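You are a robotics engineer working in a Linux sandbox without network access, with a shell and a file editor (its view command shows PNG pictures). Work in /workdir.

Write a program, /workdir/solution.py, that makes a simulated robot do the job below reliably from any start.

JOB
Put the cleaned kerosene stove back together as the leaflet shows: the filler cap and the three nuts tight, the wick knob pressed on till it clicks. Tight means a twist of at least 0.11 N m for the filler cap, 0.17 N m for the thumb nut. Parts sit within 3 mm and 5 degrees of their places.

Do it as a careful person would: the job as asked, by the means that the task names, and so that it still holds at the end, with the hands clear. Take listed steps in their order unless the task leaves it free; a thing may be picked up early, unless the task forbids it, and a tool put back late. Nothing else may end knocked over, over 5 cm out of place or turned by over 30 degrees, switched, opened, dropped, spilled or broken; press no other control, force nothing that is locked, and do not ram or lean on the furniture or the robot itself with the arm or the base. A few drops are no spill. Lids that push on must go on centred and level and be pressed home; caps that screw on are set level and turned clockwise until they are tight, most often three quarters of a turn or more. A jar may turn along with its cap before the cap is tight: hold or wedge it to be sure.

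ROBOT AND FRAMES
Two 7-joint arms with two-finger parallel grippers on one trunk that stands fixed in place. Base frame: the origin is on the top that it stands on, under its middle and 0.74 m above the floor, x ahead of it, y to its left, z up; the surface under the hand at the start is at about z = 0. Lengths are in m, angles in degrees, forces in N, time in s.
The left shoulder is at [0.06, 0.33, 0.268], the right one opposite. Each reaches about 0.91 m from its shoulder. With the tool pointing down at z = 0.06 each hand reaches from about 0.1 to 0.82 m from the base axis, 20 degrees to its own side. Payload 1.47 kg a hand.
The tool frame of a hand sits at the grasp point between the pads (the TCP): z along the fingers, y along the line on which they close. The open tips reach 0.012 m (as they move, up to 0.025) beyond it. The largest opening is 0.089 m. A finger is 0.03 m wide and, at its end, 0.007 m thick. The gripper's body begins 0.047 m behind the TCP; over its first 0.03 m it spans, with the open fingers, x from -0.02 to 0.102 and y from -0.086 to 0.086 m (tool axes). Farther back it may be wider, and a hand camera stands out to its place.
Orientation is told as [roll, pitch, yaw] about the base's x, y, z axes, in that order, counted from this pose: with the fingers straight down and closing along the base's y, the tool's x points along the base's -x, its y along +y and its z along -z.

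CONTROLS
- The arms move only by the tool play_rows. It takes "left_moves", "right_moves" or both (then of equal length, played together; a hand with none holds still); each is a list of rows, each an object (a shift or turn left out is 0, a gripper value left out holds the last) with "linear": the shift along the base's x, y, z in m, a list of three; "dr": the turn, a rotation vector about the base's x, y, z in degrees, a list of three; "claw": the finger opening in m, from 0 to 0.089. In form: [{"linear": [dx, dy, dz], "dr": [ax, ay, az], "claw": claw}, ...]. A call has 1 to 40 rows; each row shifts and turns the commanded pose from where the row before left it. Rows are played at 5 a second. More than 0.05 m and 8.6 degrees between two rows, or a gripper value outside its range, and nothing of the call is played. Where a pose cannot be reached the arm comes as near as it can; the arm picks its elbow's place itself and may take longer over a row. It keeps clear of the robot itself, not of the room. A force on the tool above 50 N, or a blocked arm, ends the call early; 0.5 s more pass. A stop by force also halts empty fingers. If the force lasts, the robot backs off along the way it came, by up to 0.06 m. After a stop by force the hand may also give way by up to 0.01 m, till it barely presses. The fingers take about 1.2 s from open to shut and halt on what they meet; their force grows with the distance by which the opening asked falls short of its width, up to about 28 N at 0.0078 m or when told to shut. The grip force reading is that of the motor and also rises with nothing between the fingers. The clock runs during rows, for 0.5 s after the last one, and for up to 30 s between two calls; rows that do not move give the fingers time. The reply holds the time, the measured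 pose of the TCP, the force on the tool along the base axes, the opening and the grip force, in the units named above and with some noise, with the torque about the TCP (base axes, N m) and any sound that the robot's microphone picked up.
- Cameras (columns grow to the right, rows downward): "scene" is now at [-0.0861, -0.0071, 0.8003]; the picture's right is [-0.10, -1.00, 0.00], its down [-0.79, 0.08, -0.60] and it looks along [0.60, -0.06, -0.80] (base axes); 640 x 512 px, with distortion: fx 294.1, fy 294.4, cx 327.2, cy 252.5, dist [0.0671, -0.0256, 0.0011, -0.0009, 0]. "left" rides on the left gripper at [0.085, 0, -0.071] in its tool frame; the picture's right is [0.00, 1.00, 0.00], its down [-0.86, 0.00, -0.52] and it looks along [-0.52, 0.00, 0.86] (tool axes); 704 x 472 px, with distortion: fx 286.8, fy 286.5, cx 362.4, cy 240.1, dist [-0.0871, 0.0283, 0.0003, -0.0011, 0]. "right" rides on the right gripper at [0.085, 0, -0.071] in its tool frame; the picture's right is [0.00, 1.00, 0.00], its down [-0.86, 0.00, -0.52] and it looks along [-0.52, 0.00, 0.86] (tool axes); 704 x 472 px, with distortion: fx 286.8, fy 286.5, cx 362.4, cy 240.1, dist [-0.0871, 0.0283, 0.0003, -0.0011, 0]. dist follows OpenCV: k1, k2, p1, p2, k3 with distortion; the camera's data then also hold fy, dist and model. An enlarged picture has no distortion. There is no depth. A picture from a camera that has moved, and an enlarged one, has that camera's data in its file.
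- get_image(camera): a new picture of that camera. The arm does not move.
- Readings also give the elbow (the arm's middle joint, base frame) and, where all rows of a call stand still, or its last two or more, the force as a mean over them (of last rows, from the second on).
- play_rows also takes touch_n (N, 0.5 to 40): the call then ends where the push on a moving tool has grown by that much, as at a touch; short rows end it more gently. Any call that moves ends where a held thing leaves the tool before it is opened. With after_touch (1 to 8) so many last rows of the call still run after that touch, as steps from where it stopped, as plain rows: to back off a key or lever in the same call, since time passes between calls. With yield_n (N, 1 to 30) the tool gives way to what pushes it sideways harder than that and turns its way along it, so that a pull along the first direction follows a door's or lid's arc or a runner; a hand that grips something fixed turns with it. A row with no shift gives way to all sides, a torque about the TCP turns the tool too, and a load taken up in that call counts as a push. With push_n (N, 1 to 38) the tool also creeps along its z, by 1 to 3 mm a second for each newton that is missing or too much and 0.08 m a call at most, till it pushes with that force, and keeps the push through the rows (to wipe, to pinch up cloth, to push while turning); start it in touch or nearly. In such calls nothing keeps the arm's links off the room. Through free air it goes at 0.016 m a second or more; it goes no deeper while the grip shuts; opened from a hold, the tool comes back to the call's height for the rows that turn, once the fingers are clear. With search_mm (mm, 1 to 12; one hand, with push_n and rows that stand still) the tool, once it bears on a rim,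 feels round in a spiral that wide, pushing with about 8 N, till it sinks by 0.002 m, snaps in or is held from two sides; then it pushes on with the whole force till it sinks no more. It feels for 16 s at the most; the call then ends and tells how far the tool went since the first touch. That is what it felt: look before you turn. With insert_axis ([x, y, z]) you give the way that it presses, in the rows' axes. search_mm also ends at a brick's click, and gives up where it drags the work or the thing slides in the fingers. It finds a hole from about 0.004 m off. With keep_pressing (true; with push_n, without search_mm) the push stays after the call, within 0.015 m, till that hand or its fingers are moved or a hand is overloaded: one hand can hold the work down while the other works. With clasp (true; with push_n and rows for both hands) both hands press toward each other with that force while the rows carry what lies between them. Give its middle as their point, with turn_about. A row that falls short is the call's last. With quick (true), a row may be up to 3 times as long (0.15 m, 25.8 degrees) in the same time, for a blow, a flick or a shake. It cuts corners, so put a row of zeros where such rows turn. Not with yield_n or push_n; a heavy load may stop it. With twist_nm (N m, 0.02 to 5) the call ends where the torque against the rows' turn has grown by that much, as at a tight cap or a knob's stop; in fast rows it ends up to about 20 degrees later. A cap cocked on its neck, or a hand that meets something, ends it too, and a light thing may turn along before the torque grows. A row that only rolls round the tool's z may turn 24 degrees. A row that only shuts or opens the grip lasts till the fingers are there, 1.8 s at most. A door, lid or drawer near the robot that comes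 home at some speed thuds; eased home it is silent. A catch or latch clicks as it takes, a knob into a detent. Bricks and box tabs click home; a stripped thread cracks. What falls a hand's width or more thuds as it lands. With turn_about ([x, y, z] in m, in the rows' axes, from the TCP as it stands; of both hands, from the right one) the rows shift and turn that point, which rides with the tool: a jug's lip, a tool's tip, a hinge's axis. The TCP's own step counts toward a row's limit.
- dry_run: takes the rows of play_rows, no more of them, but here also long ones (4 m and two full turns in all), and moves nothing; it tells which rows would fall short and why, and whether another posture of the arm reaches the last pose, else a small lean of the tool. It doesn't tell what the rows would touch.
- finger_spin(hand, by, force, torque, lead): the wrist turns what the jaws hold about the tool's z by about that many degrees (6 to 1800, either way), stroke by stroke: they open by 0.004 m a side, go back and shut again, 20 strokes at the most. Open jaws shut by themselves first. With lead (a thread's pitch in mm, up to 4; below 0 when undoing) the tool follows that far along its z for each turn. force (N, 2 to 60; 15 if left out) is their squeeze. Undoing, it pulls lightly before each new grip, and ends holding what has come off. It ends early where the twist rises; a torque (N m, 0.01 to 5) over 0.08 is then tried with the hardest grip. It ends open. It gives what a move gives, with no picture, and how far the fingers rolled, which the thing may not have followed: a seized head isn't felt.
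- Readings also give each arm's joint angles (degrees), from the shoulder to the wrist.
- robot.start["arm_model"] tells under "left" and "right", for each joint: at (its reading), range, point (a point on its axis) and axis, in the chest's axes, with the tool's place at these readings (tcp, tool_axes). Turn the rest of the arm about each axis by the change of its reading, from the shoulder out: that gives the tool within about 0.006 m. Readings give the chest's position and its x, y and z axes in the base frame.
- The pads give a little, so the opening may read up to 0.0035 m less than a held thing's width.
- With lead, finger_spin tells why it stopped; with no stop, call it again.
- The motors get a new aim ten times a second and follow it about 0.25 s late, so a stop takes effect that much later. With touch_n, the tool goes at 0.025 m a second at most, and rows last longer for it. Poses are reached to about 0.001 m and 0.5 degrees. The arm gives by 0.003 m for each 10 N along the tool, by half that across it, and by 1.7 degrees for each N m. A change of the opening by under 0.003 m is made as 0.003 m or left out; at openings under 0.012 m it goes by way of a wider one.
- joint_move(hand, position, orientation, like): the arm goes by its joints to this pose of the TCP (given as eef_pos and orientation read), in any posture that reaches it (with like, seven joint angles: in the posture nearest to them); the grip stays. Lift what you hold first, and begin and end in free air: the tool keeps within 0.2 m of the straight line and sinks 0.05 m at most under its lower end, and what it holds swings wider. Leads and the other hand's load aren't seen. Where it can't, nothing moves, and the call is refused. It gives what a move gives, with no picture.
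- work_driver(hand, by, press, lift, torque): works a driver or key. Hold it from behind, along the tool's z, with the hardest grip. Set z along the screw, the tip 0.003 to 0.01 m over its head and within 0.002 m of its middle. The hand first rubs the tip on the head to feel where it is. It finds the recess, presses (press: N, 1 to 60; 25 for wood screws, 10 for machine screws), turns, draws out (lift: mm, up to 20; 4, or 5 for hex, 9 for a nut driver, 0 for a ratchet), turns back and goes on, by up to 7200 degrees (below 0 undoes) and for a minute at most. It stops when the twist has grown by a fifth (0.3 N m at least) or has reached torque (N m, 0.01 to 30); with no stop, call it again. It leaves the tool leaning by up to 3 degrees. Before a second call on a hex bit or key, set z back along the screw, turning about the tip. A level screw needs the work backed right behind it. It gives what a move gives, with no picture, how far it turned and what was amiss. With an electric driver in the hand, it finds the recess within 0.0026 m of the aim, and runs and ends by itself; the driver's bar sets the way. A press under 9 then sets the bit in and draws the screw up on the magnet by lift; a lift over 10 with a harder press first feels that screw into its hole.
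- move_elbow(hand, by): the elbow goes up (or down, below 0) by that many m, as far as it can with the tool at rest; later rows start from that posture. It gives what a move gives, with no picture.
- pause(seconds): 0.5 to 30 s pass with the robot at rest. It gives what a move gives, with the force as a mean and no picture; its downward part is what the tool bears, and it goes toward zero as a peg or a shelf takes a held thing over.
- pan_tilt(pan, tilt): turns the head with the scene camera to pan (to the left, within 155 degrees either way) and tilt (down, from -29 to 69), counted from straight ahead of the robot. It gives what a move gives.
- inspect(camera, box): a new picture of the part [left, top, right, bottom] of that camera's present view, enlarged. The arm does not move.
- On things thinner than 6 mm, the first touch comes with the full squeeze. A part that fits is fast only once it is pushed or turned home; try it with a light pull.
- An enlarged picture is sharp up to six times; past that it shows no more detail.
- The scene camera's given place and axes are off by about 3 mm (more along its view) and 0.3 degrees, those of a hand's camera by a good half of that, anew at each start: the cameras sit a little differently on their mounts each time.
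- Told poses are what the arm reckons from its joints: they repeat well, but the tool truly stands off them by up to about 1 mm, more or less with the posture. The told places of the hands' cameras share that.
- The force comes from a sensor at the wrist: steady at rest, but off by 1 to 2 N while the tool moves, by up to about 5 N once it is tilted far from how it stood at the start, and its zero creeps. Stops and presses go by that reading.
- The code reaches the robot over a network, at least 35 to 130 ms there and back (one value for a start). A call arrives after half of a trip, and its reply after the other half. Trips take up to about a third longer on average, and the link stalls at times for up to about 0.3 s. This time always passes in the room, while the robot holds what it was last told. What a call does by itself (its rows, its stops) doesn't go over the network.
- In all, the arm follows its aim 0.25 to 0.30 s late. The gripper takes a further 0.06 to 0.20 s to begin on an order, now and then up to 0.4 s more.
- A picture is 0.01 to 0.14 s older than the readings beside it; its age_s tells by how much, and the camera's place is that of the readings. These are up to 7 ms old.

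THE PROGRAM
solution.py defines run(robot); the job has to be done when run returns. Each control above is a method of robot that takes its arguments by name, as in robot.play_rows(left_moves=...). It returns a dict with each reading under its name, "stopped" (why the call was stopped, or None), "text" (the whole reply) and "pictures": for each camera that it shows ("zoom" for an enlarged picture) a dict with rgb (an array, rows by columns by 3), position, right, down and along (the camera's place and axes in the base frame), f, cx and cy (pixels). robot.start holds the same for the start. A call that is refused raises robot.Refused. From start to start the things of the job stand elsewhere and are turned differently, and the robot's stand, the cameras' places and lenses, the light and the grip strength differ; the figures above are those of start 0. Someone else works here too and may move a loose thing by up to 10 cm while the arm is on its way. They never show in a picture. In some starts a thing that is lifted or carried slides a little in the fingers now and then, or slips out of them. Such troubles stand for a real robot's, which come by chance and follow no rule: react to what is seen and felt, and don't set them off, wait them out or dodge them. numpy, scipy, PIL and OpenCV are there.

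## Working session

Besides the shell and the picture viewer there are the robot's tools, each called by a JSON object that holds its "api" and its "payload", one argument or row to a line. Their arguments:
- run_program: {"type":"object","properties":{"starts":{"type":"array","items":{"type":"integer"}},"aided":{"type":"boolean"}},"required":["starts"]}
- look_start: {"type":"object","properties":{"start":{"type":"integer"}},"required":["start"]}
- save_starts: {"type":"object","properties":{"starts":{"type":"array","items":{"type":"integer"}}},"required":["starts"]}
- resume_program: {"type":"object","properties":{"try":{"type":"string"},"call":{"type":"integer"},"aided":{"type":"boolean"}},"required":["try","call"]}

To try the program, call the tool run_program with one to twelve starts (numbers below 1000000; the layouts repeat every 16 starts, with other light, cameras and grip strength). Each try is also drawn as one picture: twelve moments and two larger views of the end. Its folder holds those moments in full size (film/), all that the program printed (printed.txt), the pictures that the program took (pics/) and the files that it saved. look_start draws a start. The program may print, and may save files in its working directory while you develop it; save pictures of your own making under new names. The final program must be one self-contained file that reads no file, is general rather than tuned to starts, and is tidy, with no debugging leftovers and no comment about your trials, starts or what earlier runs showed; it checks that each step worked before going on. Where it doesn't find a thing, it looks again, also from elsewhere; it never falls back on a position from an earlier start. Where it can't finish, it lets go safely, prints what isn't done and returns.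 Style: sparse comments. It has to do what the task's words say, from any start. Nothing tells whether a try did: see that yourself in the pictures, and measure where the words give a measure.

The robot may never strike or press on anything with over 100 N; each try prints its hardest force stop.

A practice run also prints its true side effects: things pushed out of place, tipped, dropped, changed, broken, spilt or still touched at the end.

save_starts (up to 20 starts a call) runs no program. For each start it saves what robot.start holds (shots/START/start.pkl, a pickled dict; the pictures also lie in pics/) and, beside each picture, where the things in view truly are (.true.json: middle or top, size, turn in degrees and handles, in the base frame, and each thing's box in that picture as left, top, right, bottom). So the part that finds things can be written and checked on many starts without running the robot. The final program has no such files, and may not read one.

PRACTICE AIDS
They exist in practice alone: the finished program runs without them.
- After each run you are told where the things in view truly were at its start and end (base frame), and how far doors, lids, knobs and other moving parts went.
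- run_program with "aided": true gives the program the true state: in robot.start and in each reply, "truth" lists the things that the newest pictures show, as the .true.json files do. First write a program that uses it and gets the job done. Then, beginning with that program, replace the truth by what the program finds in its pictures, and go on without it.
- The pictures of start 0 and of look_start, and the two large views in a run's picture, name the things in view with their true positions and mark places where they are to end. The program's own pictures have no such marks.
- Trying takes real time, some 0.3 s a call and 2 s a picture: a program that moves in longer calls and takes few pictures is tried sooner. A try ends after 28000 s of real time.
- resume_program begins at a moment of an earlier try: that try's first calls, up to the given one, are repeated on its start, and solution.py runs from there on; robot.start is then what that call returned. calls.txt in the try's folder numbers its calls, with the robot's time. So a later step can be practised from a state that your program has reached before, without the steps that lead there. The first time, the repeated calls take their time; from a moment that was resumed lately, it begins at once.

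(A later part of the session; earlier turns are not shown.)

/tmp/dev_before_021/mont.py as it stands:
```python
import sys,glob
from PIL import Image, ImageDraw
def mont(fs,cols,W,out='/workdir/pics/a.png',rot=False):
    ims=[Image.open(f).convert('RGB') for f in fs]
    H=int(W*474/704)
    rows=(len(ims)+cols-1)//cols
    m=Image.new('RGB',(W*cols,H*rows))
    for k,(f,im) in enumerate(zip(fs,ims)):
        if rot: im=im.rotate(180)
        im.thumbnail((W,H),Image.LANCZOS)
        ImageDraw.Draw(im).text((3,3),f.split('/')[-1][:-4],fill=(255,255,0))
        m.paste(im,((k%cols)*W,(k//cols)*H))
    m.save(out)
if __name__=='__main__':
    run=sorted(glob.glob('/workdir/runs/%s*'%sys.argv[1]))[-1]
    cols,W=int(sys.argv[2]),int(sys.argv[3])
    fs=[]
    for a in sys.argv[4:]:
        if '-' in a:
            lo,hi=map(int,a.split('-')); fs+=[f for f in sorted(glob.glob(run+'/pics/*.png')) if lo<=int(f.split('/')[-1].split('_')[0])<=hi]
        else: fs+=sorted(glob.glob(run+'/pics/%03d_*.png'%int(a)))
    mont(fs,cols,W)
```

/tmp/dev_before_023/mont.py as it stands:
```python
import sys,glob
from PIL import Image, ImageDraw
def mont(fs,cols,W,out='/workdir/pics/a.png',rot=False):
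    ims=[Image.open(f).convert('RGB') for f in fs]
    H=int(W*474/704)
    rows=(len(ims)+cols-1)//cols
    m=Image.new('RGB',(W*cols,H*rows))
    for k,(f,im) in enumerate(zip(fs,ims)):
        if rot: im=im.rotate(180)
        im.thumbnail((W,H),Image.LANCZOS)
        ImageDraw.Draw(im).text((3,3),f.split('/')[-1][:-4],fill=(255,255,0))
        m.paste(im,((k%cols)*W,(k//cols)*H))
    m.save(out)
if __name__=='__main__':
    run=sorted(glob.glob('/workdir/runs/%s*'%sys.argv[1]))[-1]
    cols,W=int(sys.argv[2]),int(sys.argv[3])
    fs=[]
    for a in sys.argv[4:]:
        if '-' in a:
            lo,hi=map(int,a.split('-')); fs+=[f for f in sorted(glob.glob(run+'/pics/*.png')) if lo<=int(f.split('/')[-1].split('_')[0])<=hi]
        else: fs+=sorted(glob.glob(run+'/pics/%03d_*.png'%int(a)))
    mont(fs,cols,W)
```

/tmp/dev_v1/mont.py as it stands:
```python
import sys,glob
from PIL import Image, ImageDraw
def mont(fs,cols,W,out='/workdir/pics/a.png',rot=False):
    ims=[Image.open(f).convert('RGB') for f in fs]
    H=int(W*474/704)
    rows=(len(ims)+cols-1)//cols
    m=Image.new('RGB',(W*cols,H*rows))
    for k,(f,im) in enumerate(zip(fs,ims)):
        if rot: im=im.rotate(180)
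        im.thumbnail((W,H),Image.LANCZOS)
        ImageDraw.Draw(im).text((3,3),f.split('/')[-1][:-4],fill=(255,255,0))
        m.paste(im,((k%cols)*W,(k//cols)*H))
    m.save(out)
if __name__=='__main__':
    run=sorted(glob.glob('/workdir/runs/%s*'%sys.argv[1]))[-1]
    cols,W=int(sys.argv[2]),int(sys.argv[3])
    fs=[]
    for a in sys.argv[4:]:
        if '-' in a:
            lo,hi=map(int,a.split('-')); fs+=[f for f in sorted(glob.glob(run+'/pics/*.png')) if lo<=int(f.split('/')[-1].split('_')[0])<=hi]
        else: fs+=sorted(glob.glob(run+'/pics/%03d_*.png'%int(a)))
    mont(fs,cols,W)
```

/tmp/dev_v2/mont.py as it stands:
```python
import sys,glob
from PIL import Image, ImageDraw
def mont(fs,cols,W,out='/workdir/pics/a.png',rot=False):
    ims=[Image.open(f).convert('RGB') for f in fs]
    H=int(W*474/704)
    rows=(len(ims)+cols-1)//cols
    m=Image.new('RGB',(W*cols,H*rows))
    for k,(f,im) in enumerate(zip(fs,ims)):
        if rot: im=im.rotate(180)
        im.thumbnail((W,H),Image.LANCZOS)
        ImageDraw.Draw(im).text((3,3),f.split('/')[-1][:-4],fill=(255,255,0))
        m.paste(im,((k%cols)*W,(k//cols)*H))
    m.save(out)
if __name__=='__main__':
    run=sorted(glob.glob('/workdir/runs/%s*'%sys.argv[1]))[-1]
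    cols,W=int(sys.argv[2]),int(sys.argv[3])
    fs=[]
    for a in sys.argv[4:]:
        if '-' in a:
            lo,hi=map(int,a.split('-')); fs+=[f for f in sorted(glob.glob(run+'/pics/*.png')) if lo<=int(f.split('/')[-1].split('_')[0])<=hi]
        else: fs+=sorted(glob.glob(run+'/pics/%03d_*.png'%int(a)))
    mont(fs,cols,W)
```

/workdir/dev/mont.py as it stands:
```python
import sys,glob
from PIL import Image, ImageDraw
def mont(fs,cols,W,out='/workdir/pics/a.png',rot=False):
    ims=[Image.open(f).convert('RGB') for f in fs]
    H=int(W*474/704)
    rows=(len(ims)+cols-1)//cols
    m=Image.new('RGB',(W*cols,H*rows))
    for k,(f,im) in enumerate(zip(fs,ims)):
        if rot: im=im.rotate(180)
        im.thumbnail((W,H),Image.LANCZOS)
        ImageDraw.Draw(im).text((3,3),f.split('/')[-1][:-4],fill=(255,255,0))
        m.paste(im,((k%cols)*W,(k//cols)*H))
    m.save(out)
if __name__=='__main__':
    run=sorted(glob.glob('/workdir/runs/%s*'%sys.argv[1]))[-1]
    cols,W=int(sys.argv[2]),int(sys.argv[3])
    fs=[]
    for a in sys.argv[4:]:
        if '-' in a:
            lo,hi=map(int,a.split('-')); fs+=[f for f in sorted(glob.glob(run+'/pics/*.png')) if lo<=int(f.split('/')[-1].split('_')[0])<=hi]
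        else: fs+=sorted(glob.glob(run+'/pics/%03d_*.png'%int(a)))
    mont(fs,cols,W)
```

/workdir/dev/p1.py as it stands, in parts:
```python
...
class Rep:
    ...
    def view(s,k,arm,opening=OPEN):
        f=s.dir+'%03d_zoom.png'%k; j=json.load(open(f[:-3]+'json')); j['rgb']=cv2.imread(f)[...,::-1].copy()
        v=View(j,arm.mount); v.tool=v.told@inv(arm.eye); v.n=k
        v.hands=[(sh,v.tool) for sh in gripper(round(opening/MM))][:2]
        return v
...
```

{"api": "run_program", "payload": {
  "starts": [120,121,122,123,124,125,126,127,128,129,130,131]
}}

```text
start 120: the program ran to its end; ended at 1648 s after 950 calls; force stops 0; side effects: none; picture: runs/035_start120/film.png
truly, at the start (base frame, m): kerosene stove tank middle [0.486, 0.07, 0.094], turned 101.0 degrees; wick ring middle [0.553, -0.25, 0.031], turned -84.0 degrees; wick guide middle [0.544, -0.134, 0.027], turned 74.0 degrees; inner flame tube middle [0.633, -0.337, 0.043], turned 15.0 degrees; outer flame tube middle [0.37, -0.129, 0.042], turned -80.0 degrees; stove chimney middle [0.442, -0.328, 0.061], turned 91.0 degrees; stove top plate middle [0.466, 0.408, 0.035], turned 85.0 degrees; spacer post middle [0.615, -0.27, 0.064], turned 90.0 degrees; spacer post middle [0.615, -0.2, 0.064], turned 90.0 degrees; spacer post middle [0.615, -0.13, 0.064], turned 90.0 degrees; filler cap middle [0.606, 0.282, 0.016], turned 85.0 degrees; wick knob middle [0.625, 0.508, 0.017], turned 85.0 degrees; thumb nut middle [0.612, 0.339, 0.015], turned 85.0 degrees; thumb nut middle [0.508, 0.254, 0.007], turned -96.0 degrees; thumb nut middle [0.546, 0.543, 0.011], turned -117.0 degrees; stove leaflet middle [0.188, -0.02, 0.133], turned 94.0 degrees
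truly, at the end (base frame, m): kerosene stove tank middle [0.486, 0.07, 0.094], turned 100.0 degrees; wick ring middle [0.487, 0.07, 0.083], turned -102.0 degrees; wick guide middle [0.487, 0.07, 0.079], turned -47.0 degrees; inner flame tube middle [0.487, 0.07, 0.135], turned 91.0 degrees; outer flame tube middle [0.488, 0.07, 0.132], turned -104.0 degrees; stove chimney middle [0.486, 0.07, 0.113], turned 135.0 degrees; stove top plate middle [0.487, 0.071, 0.189], turned -20.0 degrees; spacer post middle [0.4, 0.054, 0.116], turned 73.0 degrees; spacer post middle [0.516, 0.153, 0.116], turned 73.0 degrees; spacer post middle [0.543, 0.003, 0.116], turned -171.0 degrees; filler cap middle [0.569, 0.085, 0.07], turned 147.0 degrees; wick knob middle [0.432, 0.134, 0.073], turned 19.0 degrees; thumb nut middle [0.4, 0.054, 0.183], turned 85.0 degrees; thumb nut middle [0.516, 0.153, 0.183], turned -126.0 degrees; thumb nut middle [0.543, 0.003, 0.183], turned 171.0 degrees; second stove board middle [0.496, 0.405, 0.009], turned 85.0 degrees
The stove is assembled.

start 121: the program ran to its end; ended at 1897 s after 1106 calls; force stops 0; side effects: none; picture: runs/035_start121/film.png
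truly, at the start (base frame, m): kerosene stove tank middle [0.521, 0.112, 0.094], turned -102.0 degrees; wick ring middle [0.543, -0.289, 0.031], turned -15.0 degrees; wick guide middle [0.591, -0.079, 0.025], turned -125.0 degrees; inner flame tube middle [0.464, -0.089, 0.043], turned 112.0 degrees; outer flame tube middle [0.42, -0.171, 0.042], turned -16.0 degrees; stove chimney middle [0.403, -0.33, 0.058], turned -31.0 degrees; stove top plate middle [0.513, 0.393, 0.035], turned 90.0 degrees; spacer post middle [0.653, -0.282, 0.064], turned 87.0 degrees; spacer post middle [0.657, -0.212, 0.064], turned 87.0 degrees; spacer post middle [0.662, -0.142, 0.064], turned 87.0 degrees; filler cap middle [0.663, 0.281, 0.016], turned 90.0 degrees; wick knob middle [0.662, 0.507, 0.017], turned 90.0 degrees; thumb nut middle [0.665, 0.338, 0.015], turned 90.0 degrees; thumb nut middle [0.665, 0.394, 0.015], turned 90.0 degrees; thumb nut middle [0.665, 0.45, 0.015], turned 90.0 degrees; first stove board middle [0.542, -0.22, 0.019], turned 87.0 degrees
truly, at the end (base frame, m): kerosene stove tank middle [0.522, 0.112, 0.094], turned -102.0 degrees; inner flame tube middle [0.522, 0.112, 0.135], turned 108.0 degrees; outer flame tube middle [0.522, 0.112, 0.132], turned 11.0 degrees; stove chimney middle [0.522, 0.112, 0.113], turned 70.0 degrees; stove top plate middle [0.522, 0.112, 0.189], turned 18.0 degrees; spacer post middle [0.463, 0.046, 0.116], turned 130.0 degrees; spacer post middle [0.495, 0.196, 0.116], turned -169.0 degrees; spacer post middle [0.608, 0.094, 0.116], turned 60.0 degrees; filler cap middle [0.439, 0.13, 0.07], turned 80.0 degrees; wick knob middle [0.547, 0.032, 0.073], turned 65.0 degrees; thumb nut middle [0.463, 0.047, 0.183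], turned 101.0 degrees; thumb nut middle [0.494, 0.196, 0.183], turned 101.0 degrees; thumb nut middle [0.608, 0.094, 0.183], turned 100.0 degrees; second stove board middle [0.543, 0.393, 0.009], turned 90.0 degrees; first stove board middle [0.542, -0.22, 0.019], turned 86.0 degrees
The stove is assembled.

start 122: the program ran to its end; ended at 1960 s after 1185 calls; force stops 0; side effects: none; picture: runs/035_start122/film.png
truly, at the start (base frame, m): kerosene stove tank middle [0.532, 0.015, 0.094], turned -83.0 degrees; wick ring middle [0.653, -0.412, 0.031], turned -95.0 degrees; wick guide middle [0.555, -0.171, 0.027], turned -49.0 degrees; inner flame tube middle [0.537, -0.325, 0.043], turned 136.0 degrees; outer flame tube middle [0.442, -0.31, 0.042], turned -56.0 degrees; stove chimney middle [0.469, -0.44, 0.061], turned 75.0 degrees; stove top plate middle [0.482, 0.367, 0.031], turned 161.0 degrees; spacer post middle [0.658, -0.356, 0.064], turned 92.0 degrees; spacer post middle [0.656, -0.286, 0.064], turned 92.0 degrees; spacer post middle [0.653, -0.216, 0.064], turned 92.0 degrees; filler cap middle [0.504, 0.191, 0.016], turned -86.0 degrees; wick knob middle [0.651, 0.402, 0.017], turned 89.0 degrees; thumb nut middle [0.595, 0.171, 0.015], turned 35.0 degrees; thumb nut middle [0.677, 0.242, 0.011], turned -154.0 degrees; thumb nut middle [0.679, 0.325, 0.011], turned 173.0 degrees; stove leaflet middle [0.234, -0.038, 0.133], turned 88.0 degrees
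truly, at the end (base frame, m): kerosene stove tank middle [0.531, 0.015, 0.094], turned -84.0 degrees; wick ring middle [0.531, 0.015, 0.083], turned 32.0 degrees; wick guide middle [0.532, 0.016, 0.079], turned 9.0 degrees; inner flame tube middle [0.531, 0.015, 0.135], turned 161.0 degrees; outer flame tube middle [0.532, 0.015, 0.132], turned -14.0 degrees; stove chimney middle [0.531, 0.015, 0.113], turned 136.0 degrees; stove top plate middle [0.531, 0.015, 0.189], turned 156.0 degrees; spacer post middle [0.48, 0.087, 0.116], turned 140.0 degrees; spacer post middle [0.494, -0.066, 0.116], turned 179.0 degrees; spacer post middle [0.618, 0.024, 0.116], turned 61.0 degrees; filler cap middle [0.447, 0.006, 0.07], turned 156.0 degrees; wick knob middle [0.58, -0.053, 0.073], turned 36.0 degrees; thumb nut middle [0.479, 0.086, 0.183], turned 1.0 degrees; thumb nut middle [0.618, 0.024, 0.183], turned -118.0 degrees; thumb nut middle [0.495, -0.065, 0.183], turned 159.0 degrees; first stove board middle [0.541, -0.305, 0.019], turned 92.0 degrees
filler cap: the fingers met something beside it
spacer post: it slipped out of the fingers
The stove is assembled.

start 123: the program ran to its end; ended at 2072 s after 1229 calls; force stops 0; side effects: none; picture: runs/035_start123/film.png
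truly, at the start (base frame, m): kerosene stove tank middle [0.631, 0.019, 0.094], turned -82.0 degrees; wick ring middle [0.627, -0.408, 0.029], turned 0.0 degrees; wick guide middle [0.592, -0.187, 0.027], turned 85.0 degrees; inner flame tube middle [0.628, -0.322, 0.043], turned 179.0 degrees; outer flame tube middle [0.419, -0.218, 0.042], turned -159.0 degrees; stove chimney middle [0.445, -0.395, 0.059], turned -18.0 degrees; stove top plate middle [0.52, 0.345, 0.035], turned 90.0 degrees; spacer post middle [0.68, -0.312, 0.064], turned 98.0 degrees; spacer post middle [0.67, -0.243, 0.064], turned 98.0 degrees; spacer post middle [0.66, -0.174, 0.064], turned 98.0 degrees; filler cap middle [0.546, 0.2, 0.013], turned 151.0 degrees; wick knob middle [0.7, 0.428, 0.014], turned 121.0 degrees; thumb nut middle [0.672, 0.289, 0.015], turned 90.0 degrees; thumb nut middle [0.536, 0.488, 0.009], turned 167.0 degrees; thumb nut middle [0.629, 0.489, 0.009], turned -69.0 degrees; stove leaflet middle [0.229, 0.026, 0.133], turned 94.0 degrees
truly, at the end (base frame, m): kerosene stove tank middle [0.631, 0.019, 0.094], turned -82.0 degrees; wick ring middle [0.631, 0.019, 0.083], turned 148.0 degrees; wick guide middle [0.631, 0.019, 0.079], turned 8.0 degrees; inner flame tube middle [0.631, 0.019, 0.135], turned -156.0 degrees; outer flame tube middle [0.632, 0.019, 0.132], turned 144.0 degrees; stove chimney middle [0.631, 0.019, 0.113], turned 57.0 degrees; stove top plate middle [0.632, 0.018, 0.189], turned -83.0 degrees; spacer post middle [0.578, 0.089, 0.116], turned -165.0 degrees; spacer post middle [0.718, 0.03, 0.116], turned 30.0 degrees; spacer post middle [0.597, -0.063, 0.116], turned 57.0 degrees; filler cap middle [0.548, 0.008, 0.07], turned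 -79.0 degrees; wick knob middle [0.682, -0.048, 0.073], turned -122.0 degrees; thumb nut middle [0.577, 0.089, 0.183], turned 115.0 degrees; thumb nut middle [0.718, 0.03, 0.183], turned 74.0 degrees; thumb nut middle [0.597, -0.062, 0.183], turned -142.0 degrees; second stove board middle [0.55, 0.345, 0.009], turned 90.0 degrees
The stove is assembled.

start 124: the program ran to its end; ended at 2632 s after 1484 calls; force stops 0; side effects: none; picture: runs/035_start124/film.png
truly, at the start (base frame, m): kerosene stove tank middle [0.621, -0.073, 0.094], turned 105.0 degrees; wick ring middle [0.671, -0.472, 0.031], turned -28.0 degrees; wick guide middle [0.566, -0.486, 0.027], turned 57.0 degrees; inner flame tube middle [0.623, -0.352, 0.043], turned 104.0 degrees; outer flame tube middle [0.398, -0.379, 0.04], turned -87.0 degrees; stove chimney middle [0.422, -0.497, 0.058], turned -90.0 degrees; stove top plate middle [0.538, 0.25, 0.035], turned 91.0 degrees; spacer post middle [0.674, -0.416, 0.064], turned 94.0 degrees; spacer post middle [0.67, -0.346, 0.064], turned 94.0 degrees; spacer post middle [0.665, -0.276, 0.064], turned 94.0 degrees; filler cap middle [0.686, 0.109, 0.013], turned 161.0 degrees; wick knob middle [0.601, 0.408, 0.013], turned -15.0 degrees; thumb nut middle [0.691, 0.197, 0.015], turned 91.0 degrees; thumb nut middle [0.606, 0.107, 0.01], turned -36.0 degrees; thumb nut middle [0.689, 0.309, 0.015], turned 91.0 degrees; stove leaflet middle [0.227, -0.04, 0.133], turned 109.0 degrees
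truly, at the end (base frame, m): kerosene stove tank middle [0.621, -0.073, 0.094], turned 105.0 degrees; wick ring middle [0.621, -0.073, 0.083], turned 48.0 degrees; wick guide middle [0.621, -0.073, 0.079], turned 95.0 degrees; inner flame tube middle [0.621, -0.073, 0.135], turned 97.0 degrees; outer flame tube middle [0.621, -0.073, 0.132], turned -36.0 degrees; stove chimney middle [0.621, -0.073, 0.113], turned 3.0 degrees; stove top plate middle [0.621, -0.073, 0.189], turned -135.0 degrees; spacer post middle [0.683, -0.135, 0.116], turned 172.0 degrees; spacer post middle [0.643, 0.012, 0.116], turned 57.0 degrees; spacer post middle [0.536, -0.097, 0.116], turned 119.0 degrees; filler cap middle [0.702, -0.051, 0.07], turned 54.0 degrees; wick knob middle [0.561, -0.014, 0.073], turned 160.0 degrees; thumb nut middle [0.643, 0.012, 0.183], turned 116.0 degrees; thumb nut middle [0.683, -0.135, 0.183], turned -93.0 degrees; thumb nut middle [0.536, -0.096, 0.183], turned 92.0 degrees; first stove board middle [0.556, -0.369, 0.019], turned 94.0 degrees
filler cap: no hand can take it where it lies
spacer post: it is no longer there
spacer post: it is no longer there
spacer post: no hand can take it where it lies
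spacer post: it is no longer there
spacer post: it is no longer there
spacer post: it is no longer there
The stove is assembled.

start 125: the program ran to its end; ended at 1709 s after 938 calls; force stops 0; side effects: none; picture: runs/035_start125/film.png
truly, at the start (base frame, m): kerosene stove tank middle [0.513, -0.064, 0.094], turned 103.0 degrees; wick ring middle [0.668, -0.469, 0.031], turned -41.0 degrees; wick guide middle [0.424, -0.33, 0.027], turned 4.0 degrees; inner flame tube middle [0.528, -0.32, 0.043], turned -109.0 degrees; outer flame tube middle [0.412, -0.253, 0.042], turned -83.0 degrees; stove chimney middle [0.502, -0.514, 0.06], turned 180.0 degrees; stove top plate middle [0.52, 0.245, 0.035], turned 90.0 degrees; spacer post middle [0.654, -0.405, 0.064], turned 95.0 degrees; spacer post middle [0.648, -0.335, 0.064], turned 95.0 degrees; spacer post middle [0.641, -0.265, 0.064], turned 95.0 degrees; filler cap middle [0.681, 0.327, 0.016], turned -138.0 degrees; wick knob middle [0.678, 0.275, 0.017], turned -163.0 degrees; thumb nut middle [0.672, 0.189, 0.015], turned 90.0 degrees; thumb nut middle [0.459, 0.101, 0.009], turned 21.0 degrees; thumb nut middle [0.571, 0.388, 0.01], turned 40.0 degrees; stove leaflet middle [0.213, -0.053, 0.133], turned 90.0 degrees
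truly, at the end (base frame, m): kerosene stove tank middle [0.513, -0.064, 0.094], turned 103.0 degrees; wick ring middle [0.513, -0.064, 0.083], turned 20.0 degrees; wick guide middle [0.513, -0.064, 0.079], turned 74.0 degrees; inner flame tube middle [0.513, -0.063, 0.135], turned -75.0 degrees; outer flame tube middle [0.513, -0.063, 0.132], turned -77.0 degrees; stove chimney middle [0.513, -0.063, 0.113], turned -36.0 degrees; stove top plate middle [0.512, -0.064, 0.189], turned 102.0 degrees; spacer post middle [0.427, -0.083, 0.116], turned 156.0 degrees; spacer post middle [0.539, 0.02, 0.116], turned 64.0 degrees; spacer post middle [0.572, -0.128, 0.116], turned 107.0 degrees; filler cap middle [0.595, -0.045, 0.07], turned -115.0 degrees; wick knob middle [0.456, -0.002, 0.073], turned 159.0 degrees; thumb nut middle [0.572, -0.129, 0.183], turned 70.0 degrees; thumb nut middle [0.427, -0.083, 0.183], turned -15.0 degrees; thumb nut middle [0.539, 0.02, 0.183], turned -30.0 degrees; first stove board middle [0.534, -0.361, 0.019], turned 95.0 degrees
inner flame tube: it is no longer there
The stove is assembled.

start 126: the program ran to its end; ended at 2170 s after 1360 calls; force stops 0; side effects: none; picture: runs/035_start126/film.png
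truly, at the start (base frame, m): kerosene stove tank middle [0.573, -0.066, 0.094], turned -174.0 degrees; wick ring middle [0.567, -0.53, 0.028], turned 48.0 degrees; wick guide middle [0.568, -0.262, 0.027], turned -59.0 degrees; inner flame tube middle [0.548, -0.352, 0.043], turned 19.0 degrees; outer flame tube middle [0.462, -0.261, 0.042], turned -104.0 degrees; stove chimney middle [0.426, -0.482, 0.061], turned 11.0 degrees; stove top plate middle [0.462, 0.37, 0.03], turned 160.0 degrees; spacer post middle [0.626, -0.439, 0.064], turned 86.0 degrees; spacer post middle [0.631, -0.369, 0.064], turned 86.0 degrees; spacer post middle [0.636, -0.3, 0.064], turned 86.0 degrees; filler cap middle [0.652, 0.157, 0.016], turned 85.0 degrees; wick knob middle [0.67, 0.383, 0.017], turned 85.0 degrees; thumb nut middle [0.687, 0.211, 0.01], turned 65.0 degrees; thumb nut middle [0.663, 0.27, 0.015], turned 85.0 degrees; thumb nut middle [0.667, 0.326, 0.015], turned 85.0 degrees; stove leaflet middle [0.229, -0.106, 0.133], turned 90.0 degrees
truly, at the end (base frame, m): kerosene stove tank middle [0.572, -0.067, 0.094], turned -175.0 degrees; inner flame tube middle [0.572, -0.067, 0.135], turned 46.0 degrees; outer flame tube middle [0.572, -0.068, 0.132], turned -75.0 degrees; stove chimney middle [0.572, -0.067, 0.113], turned -18.0 degrees; stove top plate middle [0.573, -0.068, 0.189], turned 64.0 degrees; spacer post middle [0.645, -0.017, 0.116], turned -179.0 degrees; spacer post middle [0.579, -0.155, 0.116], turned 34.0 degrees; spacer post middle [0.493, -0.03, 0.116], turned 90.0 degrees; filler cap middle [0.565, 0.017, 0.07], turned -178.0 degrees; wick knob middle [0.503, -0.115, 0.073], turned 113.0 degrees; thumb nut middle [0.579, -0.155,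 0.183], turned 34.0 degrees; thumb nut middle [0.492, -0.029, 0.183], turned 102.0 degrees; thumb nut middle [0.644, -0.017, 0.183], turned 72.0 degrees; first stove board middle [0.515, -0.376, 0.019], turned 86.0 degrees; second stove board middle [0.541, 0.28, 0.009], turned 85.0 degrees
The stove is assembled.

start 127: the program ran to its end; ended at 1737 s after 978 calls; force stops 0; side effects: none; picture: runs/035_start127/film.png
truly, at the start (base frame, m): kerosene stove tank middle [0.502, -0.063, 0.094], turned 84.0 degrees; wick ring middle [0.572, -0.506, 0.029], turned 61.0 degrees; wick guide middle [0.543, -0.242, 0.027], turned 161.0 degrees; inner flame tube middle [0.491, -0.536, 0.021], turned 16.0 degrees; outer flame tube middle [0.438, -0.251, 0.042], turned 56.0 degrees; stove chimney middle [0.418, -0.398, 0.061], turned 152.0 degrees; stove top plate middle [0.52, 0.319, 0.025], turned 1.0 degrees; spacer post middle [0.656, -0.41, 0.064], turned 94.0 degrees; spacer post middle [0.651, -0.34, 0.064], turned 94.0 degrees; spacer post middle [0.646, -0.271, 0.064], turned 94.0 degrees; filler cap middle [0.545, 0.106, 0.013], turned -146.0 degrees; wick knob middle [0.671, 0.38, 0.017], turned 59.0 degrees; thumb nut middle [0.627, 0.103, 0.009], turned -37.0 degrees; thumb nut middle [0.686, 0.171, 0.015], turned 93.0 degrees; thumb nut middle [0.692, 0.323, 0.015], turned -132.0 degrees; stove leaflet middle [0.234, 0.025, 0.133], turned 80.0 degrees
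truly, at the end (base frame, m): kerosene stove tank middle [0.501, -0.062, 0.094], turned 85.0 degrees; wick ring middle [0.502, -0.062, 0.083], turned 144.0 degrees; wick guide middle [0.502, -0.062, 0.079], turned 112.0 degrees; inner flame tube middle [0.502, -0.063, 0.135], turned 69.0 degrees; outer flame tube middle [0.501, -0.062, 0.132], turned 76.0 degrees; stove chimney middle [0.501, -0.063, 0.113], turned -86.0 degrees; stove top plate middle [0.501, -0.061, 0.189], turned -35.0 degrees; spacer post middle [0.552, 0.009, 0.116], turned 155.0 degrees; spacer post middle [0.538, -0.143, 0.116], turned 122.0 degrees; spacer post middle [0.413, -0.055, 0.116], turned 61.0 degrees; filler cap middle [0.585, -0.07, 0.07], turned 127.0 degrees; wick knob middle [0.466, 0.014, 0.073], turned -12.0 degrees; thumb nut middle [0.414, -0.054, 0.183], turned -113.0 degrees; thumb nut middle [0.538, -0.142, 0.183], turned 103.0 degrees; thumb nut middle [0.552, 0.009, 0.183], turned -124.0 degrees; first stove board middle [0.537, -0.363, 0.019], turned 94.0 degrees
The stove is assembled.

start 128: the program ran to its end; ended at 1783 s after 623 calls; force stops 0; side effects: ks inner on the floor; picture: runs/035_start128/film.png
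truly, at the start (base frame, m): kerosene stove tank middle [0.447, 0.013, 0.094], turned 91.0 degrees; wick ring middle [0.516, -0.176, 0.029], turned -52.0 degrees; wick guide middle [0.517, -0.307, 0.027], turned -169.0 degrees; inner flame tube middle [0.656, -0.465, 0.021], turned 67.0 degrees; outer flame tube middle [0.368, -0.262, 0.042], turned -98.0 degrees; stove chimney middle [0.416, -0.467, 0.06], turned 104.0 degrees; stove top plate middle [0.468, 0.286, 0.035], turned 94.0 degrees; spacer post middle [0.596, -0.376, 0.064], turned 90.0 degrees; spacer post middle [0.596, -0.306, 0.064], turned 90.0 degrees; spacer post middle [0.596, -0.236, 0.064], turned 90.0 degrees; filler cap middle [0.607, 0.15, 0.013], turned 114.0 degrees; wick knob middle [0.633, 0.396, 0.017], turned 152.0 degrees; thumb nut middle [0.651, 0.254, 0.011], turned -132.0 degrees; thumb nut middle [0.562, 0.436, 0.009], turned 122.0 degrees; thumb nut middle [0.62, 0.2, 0.015], turned 91.0 degrees; stove leaflet middle [0.187, -0.044, 0.133], turned 85.0 degrees
truly, at the end (base frame, m): kerosene stove tank middle [0.447, 0.013, 0.094], turned 91.0 degrees; wick ring middle [0.448, 0.013, 0.083], turned 37.0 degrees; wick guide middle [0.447, 0.013, 0.079], turned 71.0 degrees; inner flame tube middle [0.451, -0.714, -0.718], turned -39.0 degrees; outer flame tube middle [0.368, -0.262, 0.042], turned -98.0 degrees; stove chimney middle [0.416, -0.467, 0.06], turned 104.0 degrees; stove top plate middle [0.468, 0.286, 0.035], turned 94.0 degrees; spacer post middle [0.474, 0.293, 0.064], turned -133.0 degrees; spacer post middle [0.596, -0.306, 0.064], turned 90.0 degrees; spacer post middle [0.596, -0.236, 0.064], turned 90.0 degrees; filler cap middle [0.531, 0.015,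 0.07], turned -88.0 degrees; wick knob middle [0.404, 0.085, 0.073], turned 93.0 degrees; thumb nut middle [0.651, 0.254, 0.011], turned -132.0 degrees; thumb nut middle [0.562, 0.436, 0.009], turned 122.0 degrees; thumb nut middle [0.62, 0.2, 0.015], turned 91.0 degrees; first stove board middle [0.481, -0.32, 0.019], turned 90.0 degrees
inner flame tube: no hand can take it where it lies
inner flame tube: no hand can take it where it lies
inner flame tube: no hand can take it where it lies
inner flame tube: no hand can take it where it lies
inner flame tube: no hand can take it where it lies
inner flame tube: it slipped out of the fingers
inner flame tube: it is no longer there
inner flame tube: it is no longer there
inner flame tube: it is no longer there
inner flame tube: it is no longer there
inner flame tube: it is no longer there
inner flame tube: no hand can take it where it lies
inner flame tube: failed twelve times
Not done: inner flame tube, outer flame tube, chimney, spacer post, spacer post, spacer post, top plate, thumb nut, thumb nut, thumb nut

start 129: the program ran to its end; ended at 1901 s after 1122 calls; force stops 0; side effects: none; picture: runs/035_start129/film.png
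truly, at the start (base frame, m): kerosene stove tank middle [0.549, 0.04, 0.094], turned 98.0 degrees; wick ring middle [0.618, -0.389, 0.031], turned 67.0 degrees; wick guide middle [0.537, -0.14, 0.027], turned -60.0 degrees; inner flame tube middle [0.611, -0.265, 0.043], turned -33.0 degrees; outer flame tube middle [0.435, -0.198, 0.042], turned -113.0 degrees; stove chimney middle [0.413, -0.384, 0.058], turned -29.0 degrees; stove top plate middle [0.521, 0.447, 0.025], turned -178.0 degrees; spacer post middle [0.668, -0.328, 0.064], turned 86.0 degrees; spacer post middle [0.673, -0.258, 0.064], turned 86.0 degrees; spacer post middle [0.677, -0.188, 0.064], turned 86.0 degrees; filler cap middle [0.556, 0.213, 0.013], turned -146.0 degrees; wick knob middle [0.418, 0.27, 0.017], turned 99.0 degrees; thumb nut middle [0.685, 0.216, 0.011], turned -71.0 degrees; thumb nut middle [0.622, 0.259, 0.015], turned 8.0 degrees; thumb nut middle [0.698, 0.433, 0.01], turned 49.0 degrees; second stove board middle [0.545, 0.357, 0.009], turned 88.0 degrees
truly, at the end (base frame, m): kerosene stove tank middle [0.549, 0.042, 0.094], turned 99.0 degrees; wick guide middle [0.549, 0.042, 0.079], turned -73.0 degrees; inner flame tube middle [0.549, 0.042, 0.135], turned -6.0 degrees; outer flame tube middle [0.55, 0.042, 0.132], turned -118.0 degrees; stove chimney middle [0.55, 0.042, 0.113], turned 0.0 degrees; stove top plate middle [0.549, 0.042, 0.189], turned 99.0 degrees; spacer post middle [0.462, 0.028, 0.116], turned 120.0 degrees; spacer post middle [0.605, -0.026, 0.116], turned -178.0 degrees; spacer post middle [0.58, 0.124, 0.116], turned 124.0 degrees; filler cap middle [0.632, 0.055, 0.07], turned -143.0 degrees; wick knob middle [0.496, 0.107, 0.073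], turned 56.0 degrees; thumb nut middle [0.462, 0.028, 0.183], turned -29.0 degrees; thumb nut middle [0.581, 0.124, 0.183], turned 47.0 degrees; thumb nut middle [0.604, -0.027, 0.183], turned 27.0 degrees; second stove board middle [0.544, 0.357, 0.009], turned 88.0 degrees; first stove board middle [0.557, -0.266, 0.019], turned 86.0 degrees
The stove is assembled.

start 130: the program ran to its end; ended at 1744 s after 998 calls; force stops 0; side effects: none; picture: runs/035_start130/film.png
truly, at the start (base frame, m): kerosene stove tank middle [0.543, 0.068, 0.094], turned 90.0 degrees; wick ring middle [0.676, -0.408, 0.027], turned -121.0 degrees; wick guide middle [0.515, -0.256, 0.027], turned -64.0 degrees; inner flame tube middle [0.413, -0.235, 0.043], turned 60.0 degrees; outer flame tube middle [0.413, -0.127, 0.039], turned -85.0 degrees; stove chimney middle [0.44, -0.391, 0.06], turned 164.0 degrees; stove top plate middle [0.493, 0.329, 0.035], turned 8.0 degrees; spacer post middle [0.657, -0.317, 0.064], turned 93.0 degrees; spacer post middle [0.654, -0.247, 0.064], turned 93.0 degrees; spacer post middle [0.651, -0.178, 0.064], turned 93.0 degrees; filler cap middle [0.664, 0.227, 0.016], turned 88.0 degrees; wick knob middle [0.673, 0.453, 0.017], turned 88.0 degrees; thumb nut middle [0.654, 0.331, 0.015], turned -144.0 degrees; thumb nut middle [0.7, 0.354, 0.01], turned 93.0 degrees; thumb nut middle [0.673, 0.396, 0.015], turned 88.0 degrees; stove leaflet middle [0.241, 0.152, 0.133], turned 90.0 degrees
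truly, at the end (base frame, m): kerosene stove tank middle [0.543, 0.068, 0.094], turned 90.0 degrees; wick ring middle [0.543, 0.069, 0.083], turned -61.0 degrees; wick guide middle [0.543, 0.069, 0.079], turned -71.0 degrees; inner flame tube middle [0.543, 0.069, 0.135], turned 121.0 degrees; outer flame tube middle [0.543, 0.069, 0.132], turned -118.0 degrees; stove chimney middle [0.543, 0.069, 0.113], turned 93.0 degrees; stove top plate middle [0.543, 0.069, 0.189], turned 90.0 degrees; spacer post middle [0.588, 0.145, 0.116], turned -162.0 degrees; spacer post middle [0.455, 0.069, 0.116], turned 131.0 degrees; spacer post middle [0.586, -0.008, 0.116], turned 80.0 degrees; filler cap middle [0.627, 0.068, 0.07], turned 86.0 degrees; wick knob middle [0.501, 0.141, 0.073], turned 27.0 degrees; thumb nut middle [0.587, 0.145, 0.183], turned -119.0 degrees; thumb nut middle [0.455, 0.069, 0.183], turned 106.0 degrees; thumb nut middle [0.587, -0.008, 0.183], turned 95.0 degrees; second stove board middle [0.549, 0.345, 0.009], turned 88.0 degrees
wick knob: it is no longer there
The stove is assembled.

start 131: the program ran to its end; ended at 1753 s after 1002 calls; force stops 0; side effects: none; picture: runs/035_start131/film.png
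truly, at the start (base frame, m): kerosene stove tank middle [0.54, 0.036, 0.094], turned -83.0 degrees; wick ring middle [0.59, -0.395, 0.029], turned 3.0 degrees; wick guide middle [0.512, -0.144, 0.027], turned -140.0 degrees; inner flame tube middle [0.67, -0.417, 0.022], turned 5.0 degrees; outer flame tube middle [0.424, -0.171, 0.042], turned 5.0 degrees; stove chimney middle [0.439, -0.401, 0.058], turned 29.0 degrees; stove top plate middle [0.468, 0.423, 0.031], turned -179.0 degrees; spacer post middle [0.668, -0.302, 0.064], turned 93.0 degrees; spacer post middle [0.664, -0.233, 0.064], turned 93.0 degrees; spacer post middle [0.659, -0.163, 0.064], turned 93.0 degrees; filler cap middle [0.699, 0.209, 0.008], turned -31.0 degrees; wick knob middle [0.688, 0.45, 0.017], turned 62.0 degrees; thumb nut middle [0.693, 0.366, 0.01], turned 110.0 degrees; thumb nut middle [0.619, 0.233, 0.015], turned -65.0 degrees; thumb nut middle [0.434, 0.27, 0.015], turned 132.0 degrees; first stove board middle [0.55, -0.254, 0.019], turned 93.0 degrees
truly, at the end (base frame, m): kerosene stove tank middle [0.54, 0.036, 0.094], turned -84.0 degrees; wick ring middle [0.54, 0.036, 0.083], turned 157.0 degrees; wick guide middle [0.54, 0.036, 0.079], turned -107.0 degrees; inner flame tube middle [0.54, 0.036, 0.135], turned -154.0 degrees; outer flame tube middle [0.54, 0.035, 0.132], turned -94.0 degrees; stove chimney middle [0.54, 0.036, 0.113], turned 111.0 degrees; stove top plate middle [0.541, 0.036, 0.189], turned 156.0 degrees; spacer post middle [0.487, 0.107, 0.116], turned 100.0 degrees; spacer post middle [0.504, -0.044, 0.116], turned 119.0 degrees; spacer post middle [0.627, 0.047, 0.116], turned 63.0 degrees; filler cap middle [0.456, 0.027, 0.07],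 turned -140.0 degrees; wick knob middle [0.589, -0.031, 0.073], turned 3.0 degrees; thumb nut middle [0.487, 0.107, 0.183], turned 141.0 degrees; thumb nut middle [0.627, 0.046, 0.183], turned -30.0 degrees; thumb nut middle [0.504, -0.044, 0.183], turned 136.0 degrees; second stove board middle [0.539, 0.355, 0.009], turned 84.0 degrees
The stove is assembled.
```

```bash
cd /workdir; cmp solution.py /tmp/solution_v3.py && echo v3; ls runs/035_start128/pics | grep png | sed 's/_zoom.png//g' | tr '\n' ' '; echo; awk '{t=$2; if (t-p>8) print $0, t-p; p=t}' runs/035_start128/calls.txt | tr '\n' ';'; cd dev; python3 mont.py 035_start128 8 200 330-560
```

```text
v3
000_left.png 000_right.png 000_scene.png 008 009 019 021 024 028 031 035 037 040 044 047 048 050 052 053 055 056 057 059 060 062 063 065 067 068 070 071 073 074 080 090 091 092 097 098 099 102 103 104 135 136 140 142 145 149 158 159 160 164 165 166 180 186 234 247 248 253 256 260 265 275 276 277 281 282 283 297 298 301 310 311 312 316 317 318 333 334 337 340 343 347 349 350 353 356 361 365 384 386 387 391 394 398 402 404 405 408 411 415 419 421 422 425 428 432 436 438 439 442 445 449 453 469 471 474 479 488 490 491 492 493 494 495 496 498 499 500 501 505 507 510 513 516 517 518 519 520 521 522 523 524 525 526 531 533 536 539 541 542 543 544 545 546 547 549 550 551 552 557 559 563 567 569 570 571 573 574 575 576 577 578 579 580 583 586 587 588 589 590 591 592 593 594 595 596 601 604 605 606 607 608 609 610 611 612 613 614 618 620 622 626 628 629 630 631 632 633 634 635 636 637 638 644 647 650 653 655 656 657 658 659 660 661 662 663 664 666 673 678 682 
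9 28.1 s play_rows 11.5;118 254.0 s play_rows 8.4;302 571.6 s play_rows 25.2;318 633.9 s play_rows 31.2;336 684.5 s play_rows 17.9;353 751.0 s play_rows 32.5;369 815.2 s play_rows 32.4;385 880.1 s play_rows 32.5;401 939.0 s play_rows 26.9;409 959.5 s play_rows 9.9;425 996.5 s play_rows 10.6;445 1056.6 s inspect 13.8;459 1105.8 s play_rows 8.9;469 1147.7 s inspect 13.1;483 1198.5 s play_rows 9.5;493 1241.3 s inspect 13.5;509 1293.5 s play_rows 9.6;520 1342.9 s inspect 15.9;525 1373.2 s play_rows 10.1;535 1415.2 s inspect 13;552 1494.4 s inspect 13.8;557 1522.9 s play_rows 8.5;565 1545.9 s play_rows 11.8;575 1588.9 s inspect 13.5;591 1645.0 s play_rows 9.4;601 1691.0 s inspect 14.3;606 1725.0 s play_rows 8.7;622 1775.6 s play_rows 28;
```

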